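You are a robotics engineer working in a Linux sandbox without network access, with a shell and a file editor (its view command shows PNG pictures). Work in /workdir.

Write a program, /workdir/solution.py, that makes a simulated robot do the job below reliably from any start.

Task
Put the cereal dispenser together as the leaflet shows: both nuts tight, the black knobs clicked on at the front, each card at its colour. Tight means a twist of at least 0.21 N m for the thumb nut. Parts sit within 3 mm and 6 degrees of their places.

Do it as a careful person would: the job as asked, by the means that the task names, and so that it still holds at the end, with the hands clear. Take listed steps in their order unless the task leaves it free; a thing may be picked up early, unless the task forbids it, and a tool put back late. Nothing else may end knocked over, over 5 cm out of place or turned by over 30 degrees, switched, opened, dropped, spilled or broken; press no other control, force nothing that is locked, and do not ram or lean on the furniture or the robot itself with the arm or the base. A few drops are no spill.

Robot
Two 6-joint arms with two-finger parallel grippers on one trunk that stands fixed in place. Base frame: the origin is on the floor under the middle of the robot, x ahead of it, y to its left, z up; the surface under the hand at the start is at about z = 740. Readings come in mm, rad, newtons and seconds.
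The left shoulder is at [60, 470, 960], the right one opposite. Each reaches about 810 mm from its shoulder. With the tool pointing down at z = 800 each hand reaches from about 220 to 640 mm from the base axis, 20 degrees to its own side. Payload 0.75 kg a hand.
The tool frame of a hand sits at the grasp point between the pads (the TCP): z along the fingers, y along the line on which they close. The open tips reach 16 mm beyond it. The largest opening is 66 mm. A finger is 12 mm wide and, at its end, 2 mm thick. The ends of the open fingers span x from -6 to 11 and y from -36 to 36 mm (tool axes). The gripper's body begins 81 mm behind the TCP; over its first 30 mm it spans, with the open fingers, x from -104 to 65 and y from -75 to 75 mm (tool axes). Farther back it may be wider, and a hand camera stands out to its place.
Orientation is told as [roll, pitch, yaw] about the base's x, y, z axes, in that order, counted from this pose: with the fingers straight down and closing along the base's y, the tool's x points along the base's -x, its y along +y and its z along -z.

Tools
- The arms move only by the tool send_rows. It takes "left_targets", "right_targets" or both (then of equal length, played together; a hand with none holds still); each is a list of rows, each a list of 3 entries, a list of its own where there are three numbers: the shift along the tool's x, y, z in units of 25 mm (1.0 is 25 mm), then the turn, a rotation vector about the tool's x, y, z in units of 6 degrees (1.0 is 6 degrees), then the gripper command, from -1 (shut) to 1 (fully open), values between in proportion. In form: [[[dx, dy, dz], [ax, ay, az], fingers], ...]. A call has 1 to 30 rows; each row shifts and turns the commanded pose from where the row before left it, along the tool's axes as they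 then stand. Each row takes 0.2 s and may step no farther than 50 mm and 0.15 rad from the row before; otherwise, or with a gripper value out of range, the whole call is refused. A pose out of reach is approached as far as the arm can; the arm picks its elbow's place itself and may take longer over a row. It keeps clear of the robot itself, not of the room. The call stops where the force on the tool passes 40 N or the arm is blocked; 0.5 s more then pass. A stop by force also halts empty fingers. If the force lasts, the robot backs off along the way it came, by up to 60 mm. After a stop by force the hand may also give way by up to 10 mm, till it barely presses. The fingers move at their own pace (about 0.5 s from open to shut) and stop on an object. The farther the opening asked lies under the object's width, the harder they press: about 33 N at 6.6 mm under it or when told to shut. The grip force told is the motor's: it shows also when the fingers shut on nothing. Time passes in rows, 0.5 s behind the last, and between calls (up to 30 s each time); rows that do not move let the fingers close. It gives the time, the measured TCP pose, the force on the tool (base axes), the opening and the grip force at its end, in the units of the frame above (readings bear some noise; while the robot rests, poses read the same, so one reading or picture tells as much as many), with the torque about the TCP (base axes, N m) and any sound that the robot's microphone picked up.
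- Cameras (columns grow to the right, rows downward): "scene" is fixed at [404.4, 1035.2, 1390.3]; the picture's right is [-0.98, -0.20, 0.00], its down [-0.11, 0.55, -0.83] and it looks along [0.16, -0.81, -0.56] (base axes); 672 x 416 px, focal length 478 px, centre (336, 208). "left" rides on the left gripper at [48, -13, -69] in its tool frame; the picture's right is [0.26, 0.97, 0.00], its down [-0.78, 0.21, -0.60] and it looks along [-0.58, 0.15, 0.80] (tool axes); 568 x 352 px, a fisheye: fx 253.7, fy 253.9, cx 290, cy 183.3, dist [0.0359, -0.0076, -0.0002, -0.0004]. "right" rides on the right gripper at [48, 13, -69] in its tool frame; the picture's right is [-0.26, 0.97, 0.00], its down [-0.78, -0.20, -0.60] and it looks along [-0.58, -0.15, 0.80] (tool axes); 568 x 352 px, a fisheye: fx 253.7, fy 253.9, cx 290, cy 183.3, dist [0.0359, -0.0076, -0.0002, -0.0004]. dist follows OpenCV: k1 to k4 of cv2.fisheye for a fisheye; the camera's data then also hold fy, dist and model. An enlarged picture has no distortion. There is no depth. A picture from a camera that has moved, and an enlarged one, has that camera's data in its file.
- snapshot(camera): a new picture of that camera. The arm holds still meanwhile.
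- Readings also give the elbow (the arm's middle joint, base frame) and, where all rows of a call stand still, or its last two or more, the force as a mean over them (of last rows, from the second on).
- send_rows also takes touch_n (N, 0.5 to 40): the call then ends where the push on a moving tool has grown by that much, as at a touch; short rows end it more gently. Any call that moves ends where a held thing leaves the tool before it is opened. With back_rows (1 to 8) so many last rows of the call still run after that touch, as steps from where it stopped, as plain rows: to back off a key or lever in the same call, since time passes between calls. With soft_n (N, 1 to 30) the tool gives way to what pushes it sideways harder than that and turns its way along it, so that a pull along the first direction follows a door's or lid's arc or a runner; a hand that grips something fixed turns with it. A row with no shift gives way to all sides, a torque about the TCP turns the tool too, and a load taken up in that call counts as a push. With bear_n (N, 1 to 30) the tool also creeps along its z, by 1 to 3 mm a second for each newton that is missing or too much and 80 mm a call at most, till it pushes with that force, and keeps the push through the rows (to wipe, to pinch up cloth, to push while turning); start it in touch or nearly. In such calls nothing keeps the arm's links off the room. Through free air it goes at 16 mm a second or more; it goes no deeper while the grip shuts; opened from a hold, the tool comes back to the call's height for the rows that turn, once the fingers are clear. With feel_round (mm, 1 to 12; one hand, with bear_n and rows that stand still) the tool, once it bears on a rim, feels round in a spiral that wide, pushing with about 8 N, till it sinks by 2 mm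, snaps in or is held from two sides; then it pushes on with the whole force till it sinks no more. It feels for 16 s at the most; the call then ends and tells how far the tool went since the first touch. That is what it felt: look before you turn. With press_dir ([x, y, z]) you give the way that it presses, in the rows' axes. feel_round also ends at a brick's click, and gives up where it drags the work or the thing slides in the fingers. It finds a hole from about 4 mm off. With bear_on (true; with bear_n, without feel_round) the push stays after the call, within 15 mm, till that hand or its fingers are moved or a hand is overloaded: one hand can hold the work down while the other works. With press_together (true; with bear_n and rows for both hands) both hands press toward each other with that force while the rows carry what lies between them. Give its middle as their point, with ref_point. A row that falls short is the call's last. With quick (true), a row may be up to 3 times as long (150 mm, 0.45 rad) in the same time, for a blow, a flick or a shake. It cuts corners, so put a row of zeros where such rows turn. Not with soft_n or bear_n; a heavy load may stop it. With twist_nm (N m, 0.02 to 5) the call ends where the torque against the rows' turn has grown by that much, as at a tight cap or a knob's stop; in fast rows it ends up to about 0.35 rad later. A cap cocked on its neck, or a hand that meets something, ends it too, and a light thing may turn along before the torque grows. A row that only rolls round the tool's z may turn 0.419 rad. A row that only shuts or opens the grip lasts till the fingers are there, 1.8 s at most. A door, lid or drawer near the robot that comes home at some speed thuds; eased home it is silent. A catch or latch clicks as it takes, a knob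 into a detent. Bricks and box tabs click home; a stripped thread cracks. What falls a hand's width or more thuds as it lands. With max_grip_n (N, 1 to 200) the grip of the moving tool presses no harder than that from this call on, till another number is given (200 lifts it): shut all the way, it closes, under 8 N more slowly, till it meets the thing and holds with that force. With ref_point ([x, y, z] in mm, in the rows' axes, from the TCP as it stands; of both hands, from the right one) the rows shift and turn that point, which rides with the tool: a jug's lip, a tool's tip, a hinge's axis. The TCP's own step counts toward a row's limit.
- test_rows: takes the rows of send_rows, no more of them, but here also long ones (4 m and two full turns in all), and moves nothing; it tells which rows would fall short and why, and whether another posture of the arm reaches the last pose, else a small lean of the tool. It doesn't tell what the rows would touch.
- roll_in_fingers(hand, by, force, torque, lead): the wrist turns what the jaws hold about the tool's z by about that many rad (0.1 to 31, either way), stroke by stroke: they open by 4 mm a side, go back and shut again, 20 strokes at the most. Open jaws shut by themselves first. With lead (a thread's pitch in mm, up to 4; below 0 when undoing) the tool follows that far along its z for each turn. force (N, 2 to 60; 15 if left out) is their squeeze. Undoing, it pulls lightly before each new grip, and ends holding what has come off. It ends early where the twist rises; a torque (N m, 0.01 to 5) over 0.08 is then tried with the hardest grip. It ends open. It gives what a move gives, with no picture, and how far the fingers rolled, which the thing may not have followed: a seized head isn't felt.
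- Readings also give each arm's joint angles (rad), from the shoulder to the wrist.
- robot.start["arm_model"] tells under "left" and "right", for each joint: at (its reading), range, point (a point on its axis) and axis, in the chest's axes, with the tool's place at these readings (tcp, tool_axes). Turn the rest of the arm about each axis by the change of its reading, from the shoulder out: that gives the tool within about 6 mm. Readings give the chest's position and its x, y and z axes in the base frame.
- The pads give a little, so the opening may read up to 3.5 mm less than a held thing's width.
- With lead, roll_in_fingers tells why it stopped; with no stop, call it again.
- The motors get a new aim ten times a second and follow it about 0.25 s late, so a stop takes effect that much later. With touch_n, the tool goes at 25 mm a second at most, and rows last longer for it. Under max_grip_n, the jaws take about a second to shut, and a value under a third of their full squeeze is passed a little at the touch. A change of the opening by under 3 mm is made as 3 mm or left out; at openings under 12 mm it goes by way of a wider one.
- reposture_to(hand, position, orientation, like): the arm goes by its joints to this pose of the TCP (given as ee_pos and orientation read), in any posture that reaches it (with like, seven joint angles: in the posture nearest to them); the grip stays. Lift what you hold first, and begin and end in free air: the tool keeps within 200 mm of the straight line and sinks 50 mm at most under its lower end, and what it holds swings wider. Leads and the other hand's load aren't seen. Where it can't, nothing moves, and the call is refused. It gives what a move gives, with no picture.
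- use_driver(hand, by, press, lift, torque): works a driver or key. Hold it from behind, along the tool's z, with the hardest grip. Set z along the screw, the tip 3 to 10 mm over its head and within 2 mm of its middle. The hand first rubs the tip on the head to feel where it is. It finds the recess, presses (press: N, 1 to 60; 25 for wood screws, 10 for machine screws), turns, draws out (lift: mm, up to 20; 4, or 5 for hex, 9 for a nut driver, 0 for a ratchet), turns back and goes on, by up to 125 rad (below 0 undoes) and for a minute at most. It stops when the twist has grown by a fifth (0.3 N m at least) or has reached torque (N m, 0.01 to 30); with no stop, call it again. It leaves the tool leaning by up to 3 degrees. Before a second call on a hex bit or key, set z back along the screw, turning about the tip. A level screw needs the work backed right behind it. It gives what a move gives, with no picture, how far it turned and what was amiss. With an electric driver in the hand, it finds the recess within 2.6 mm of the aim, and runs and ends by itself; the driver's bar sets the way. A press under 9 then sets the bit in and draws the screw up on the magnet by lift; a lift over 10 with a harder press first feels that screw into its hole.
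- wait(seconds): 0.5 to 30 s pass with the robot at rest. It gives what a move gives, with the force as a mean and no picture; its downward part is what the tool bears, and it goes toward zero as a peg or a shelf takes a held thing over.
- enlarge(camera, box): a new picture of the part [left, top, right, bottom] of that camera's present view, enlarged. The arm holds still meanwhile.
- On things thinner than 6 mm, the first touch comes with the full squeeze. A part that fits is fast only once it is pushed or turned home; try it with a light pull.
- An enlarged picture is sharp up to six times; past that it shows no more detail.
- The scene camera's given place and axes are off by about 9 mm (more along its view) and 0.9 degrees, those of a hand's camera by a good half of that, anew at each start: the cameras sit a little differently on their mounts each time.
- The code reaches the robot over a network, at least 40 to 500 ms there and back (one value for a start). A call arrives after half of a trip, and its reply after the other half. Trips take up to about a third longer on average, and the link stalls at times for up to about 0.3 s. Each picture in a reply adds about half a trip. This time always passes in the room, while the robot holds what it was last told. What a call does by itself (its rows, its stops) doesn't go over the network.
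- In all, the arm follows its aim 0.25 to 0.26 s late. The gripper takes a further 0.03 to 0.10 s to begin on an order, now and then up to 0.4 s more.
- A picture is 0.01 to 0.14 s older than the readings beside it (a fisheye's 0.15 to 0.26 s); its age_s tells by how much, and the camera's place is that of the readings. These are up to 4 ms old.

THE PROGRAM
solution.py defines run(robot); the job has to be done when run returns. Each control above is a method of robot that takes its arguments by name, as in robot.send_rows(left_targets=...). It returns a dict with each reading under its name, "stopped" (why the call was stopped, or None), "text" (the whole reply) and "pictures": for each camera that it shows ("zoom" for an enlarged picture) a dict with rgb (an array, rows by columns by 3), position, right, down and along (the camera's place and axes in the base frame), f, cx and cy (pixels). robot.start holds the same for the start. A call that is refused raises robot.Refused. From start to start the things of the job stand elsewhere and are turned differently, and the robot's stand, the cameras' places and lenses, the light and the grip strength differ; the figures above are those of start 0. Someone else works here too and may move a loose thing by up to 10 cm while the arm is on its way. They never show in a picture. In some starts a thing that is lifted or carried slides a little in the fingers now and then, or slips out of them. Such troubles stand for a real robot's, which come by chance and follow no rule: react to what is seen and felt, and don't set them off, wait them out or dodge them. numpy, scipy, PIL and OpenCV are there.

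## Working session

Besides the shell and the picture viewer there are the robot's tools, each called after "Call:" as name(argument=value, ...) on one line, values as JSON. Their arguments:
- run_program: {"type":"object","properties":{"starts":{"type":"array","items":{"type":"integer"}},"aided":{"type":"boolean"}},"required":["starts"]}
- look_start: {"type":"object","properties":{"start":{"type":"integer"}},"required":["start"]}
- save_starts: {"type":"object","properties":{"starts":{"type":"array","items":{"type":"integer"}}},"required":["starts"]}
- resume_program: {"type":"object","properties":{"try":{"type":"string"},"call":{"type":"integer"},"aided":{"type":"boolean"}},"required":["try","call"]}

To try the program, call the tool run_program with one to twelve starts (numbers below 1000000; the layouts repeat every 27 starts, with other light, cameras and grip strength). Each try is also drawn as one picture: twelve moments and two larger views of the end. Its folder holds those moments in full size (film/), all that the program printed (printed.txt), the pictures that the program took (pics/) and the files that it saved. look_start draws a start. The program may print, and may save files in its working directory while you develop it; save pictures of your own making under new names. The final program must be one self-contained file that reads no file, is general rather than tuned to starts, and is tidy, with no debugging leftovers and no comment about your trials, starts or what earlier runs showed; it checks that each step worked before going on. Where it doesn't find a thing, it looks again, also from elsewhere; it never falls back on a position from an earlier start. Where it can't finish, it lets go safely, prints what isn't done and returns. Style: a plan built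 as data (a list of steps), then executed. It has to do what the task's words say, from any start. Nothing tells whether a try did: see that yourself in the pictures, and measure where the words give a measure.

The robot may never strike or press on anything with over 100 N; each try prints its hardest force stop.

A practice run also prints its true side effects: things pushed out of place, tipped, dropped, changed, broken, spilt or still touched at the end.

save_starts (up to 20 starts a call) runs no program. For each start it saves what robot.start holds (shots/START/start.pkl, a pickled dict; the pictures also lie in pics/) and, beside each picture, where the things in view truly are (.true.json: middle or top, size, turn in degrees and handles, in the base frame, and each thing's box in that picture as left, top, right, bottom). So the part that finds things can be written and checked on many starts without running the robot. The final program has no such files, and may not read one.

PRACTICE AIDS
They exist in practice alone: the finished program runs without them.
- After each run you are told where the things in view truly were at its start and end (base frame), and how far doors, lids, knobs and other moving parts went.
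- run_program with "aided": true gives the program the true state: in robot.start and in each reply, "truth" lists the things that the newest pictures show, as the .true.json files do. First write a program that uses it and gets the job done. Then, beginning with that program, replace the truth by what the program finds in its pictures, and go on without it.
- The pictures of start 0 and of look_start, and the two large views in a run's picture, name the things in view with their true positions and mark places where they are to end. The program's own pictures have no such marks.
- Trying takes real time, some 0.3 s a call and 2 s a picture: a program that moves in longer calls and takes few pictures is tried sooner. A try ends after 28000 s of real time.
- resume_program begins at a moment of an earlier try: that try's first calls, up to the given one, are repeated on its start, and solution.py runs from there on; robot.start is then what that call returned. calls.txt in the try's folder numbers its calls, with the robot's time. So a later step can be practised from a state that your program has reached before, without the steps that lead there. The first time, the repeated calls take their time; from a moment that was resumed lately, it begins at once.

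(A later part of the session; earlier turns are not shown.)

View /tmp/a.png

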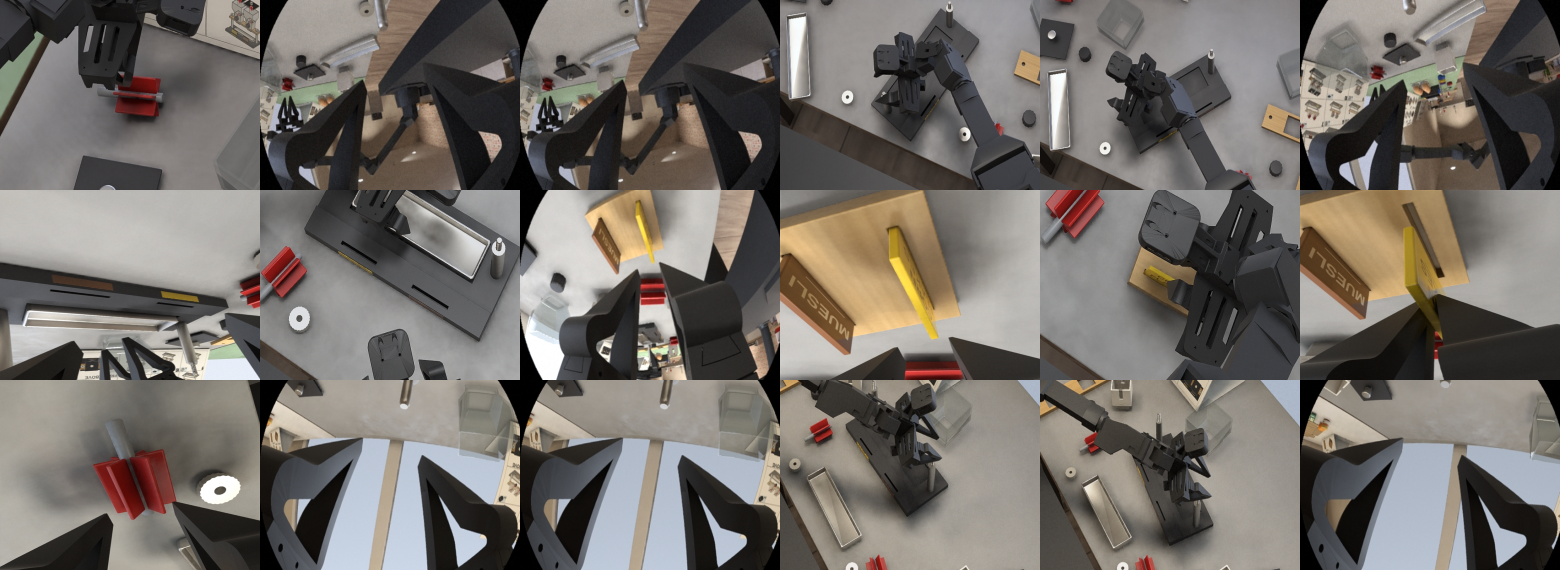

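```bash
cd /workdir && cmp solution.py dev/solution_063.py && echo identical && python3 -m py_compile solution.py && wc -l solution.py && grep -nE "open\(|np\.load|pickle|imread|imwrite|truth|\.save\(" solution.py | head; grep -n "^PLAN" -A 22 solution.py | head -50; ls -d */ | head -20
```

```text
identical
3192 solution.py
3144:PLAN = [
3145-    Step("finding the parts", survey),
3146-    Step("stand within reach", bring_stand),
3147-    Step("crumb pan in its recess", fit_part, (PAN,)),
3148-    Step("telling the cards' colours", match_cards),
3149-    *both("card in its slot", fit_card),
3150-    Step("bridge on the posts", fit_part, (BRIDGE,)),
3151-    *two("thumb nut on its stud", fit_part, NUT),
3152-    *both("thumb nut tight", tighten_nut),
3153-    *two("chute in the bridge", fit_part, CHUTE),
3154-    *two("wheel in its chute", fit_part, WHEEL),
3155-    *two("knob clicked on", fit_knob),
3156-    *two("hopper on its chute", fit_part, HOPPER),
3157-    *two("lid on its hopper", fit_part, LID),
3158-    Step("last look, with the hands clear", look_over),
3159-]
3160-
3161-
3162-def perform(w, step):
3163-    """Do a step, trying again after trouble. Tells whether it is done."""
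3164-    last = None
3165-    for _ in range(12):
3166-        try:
__pycache__/
dev/
pics/
runs/
shots/
src/
start0/
```

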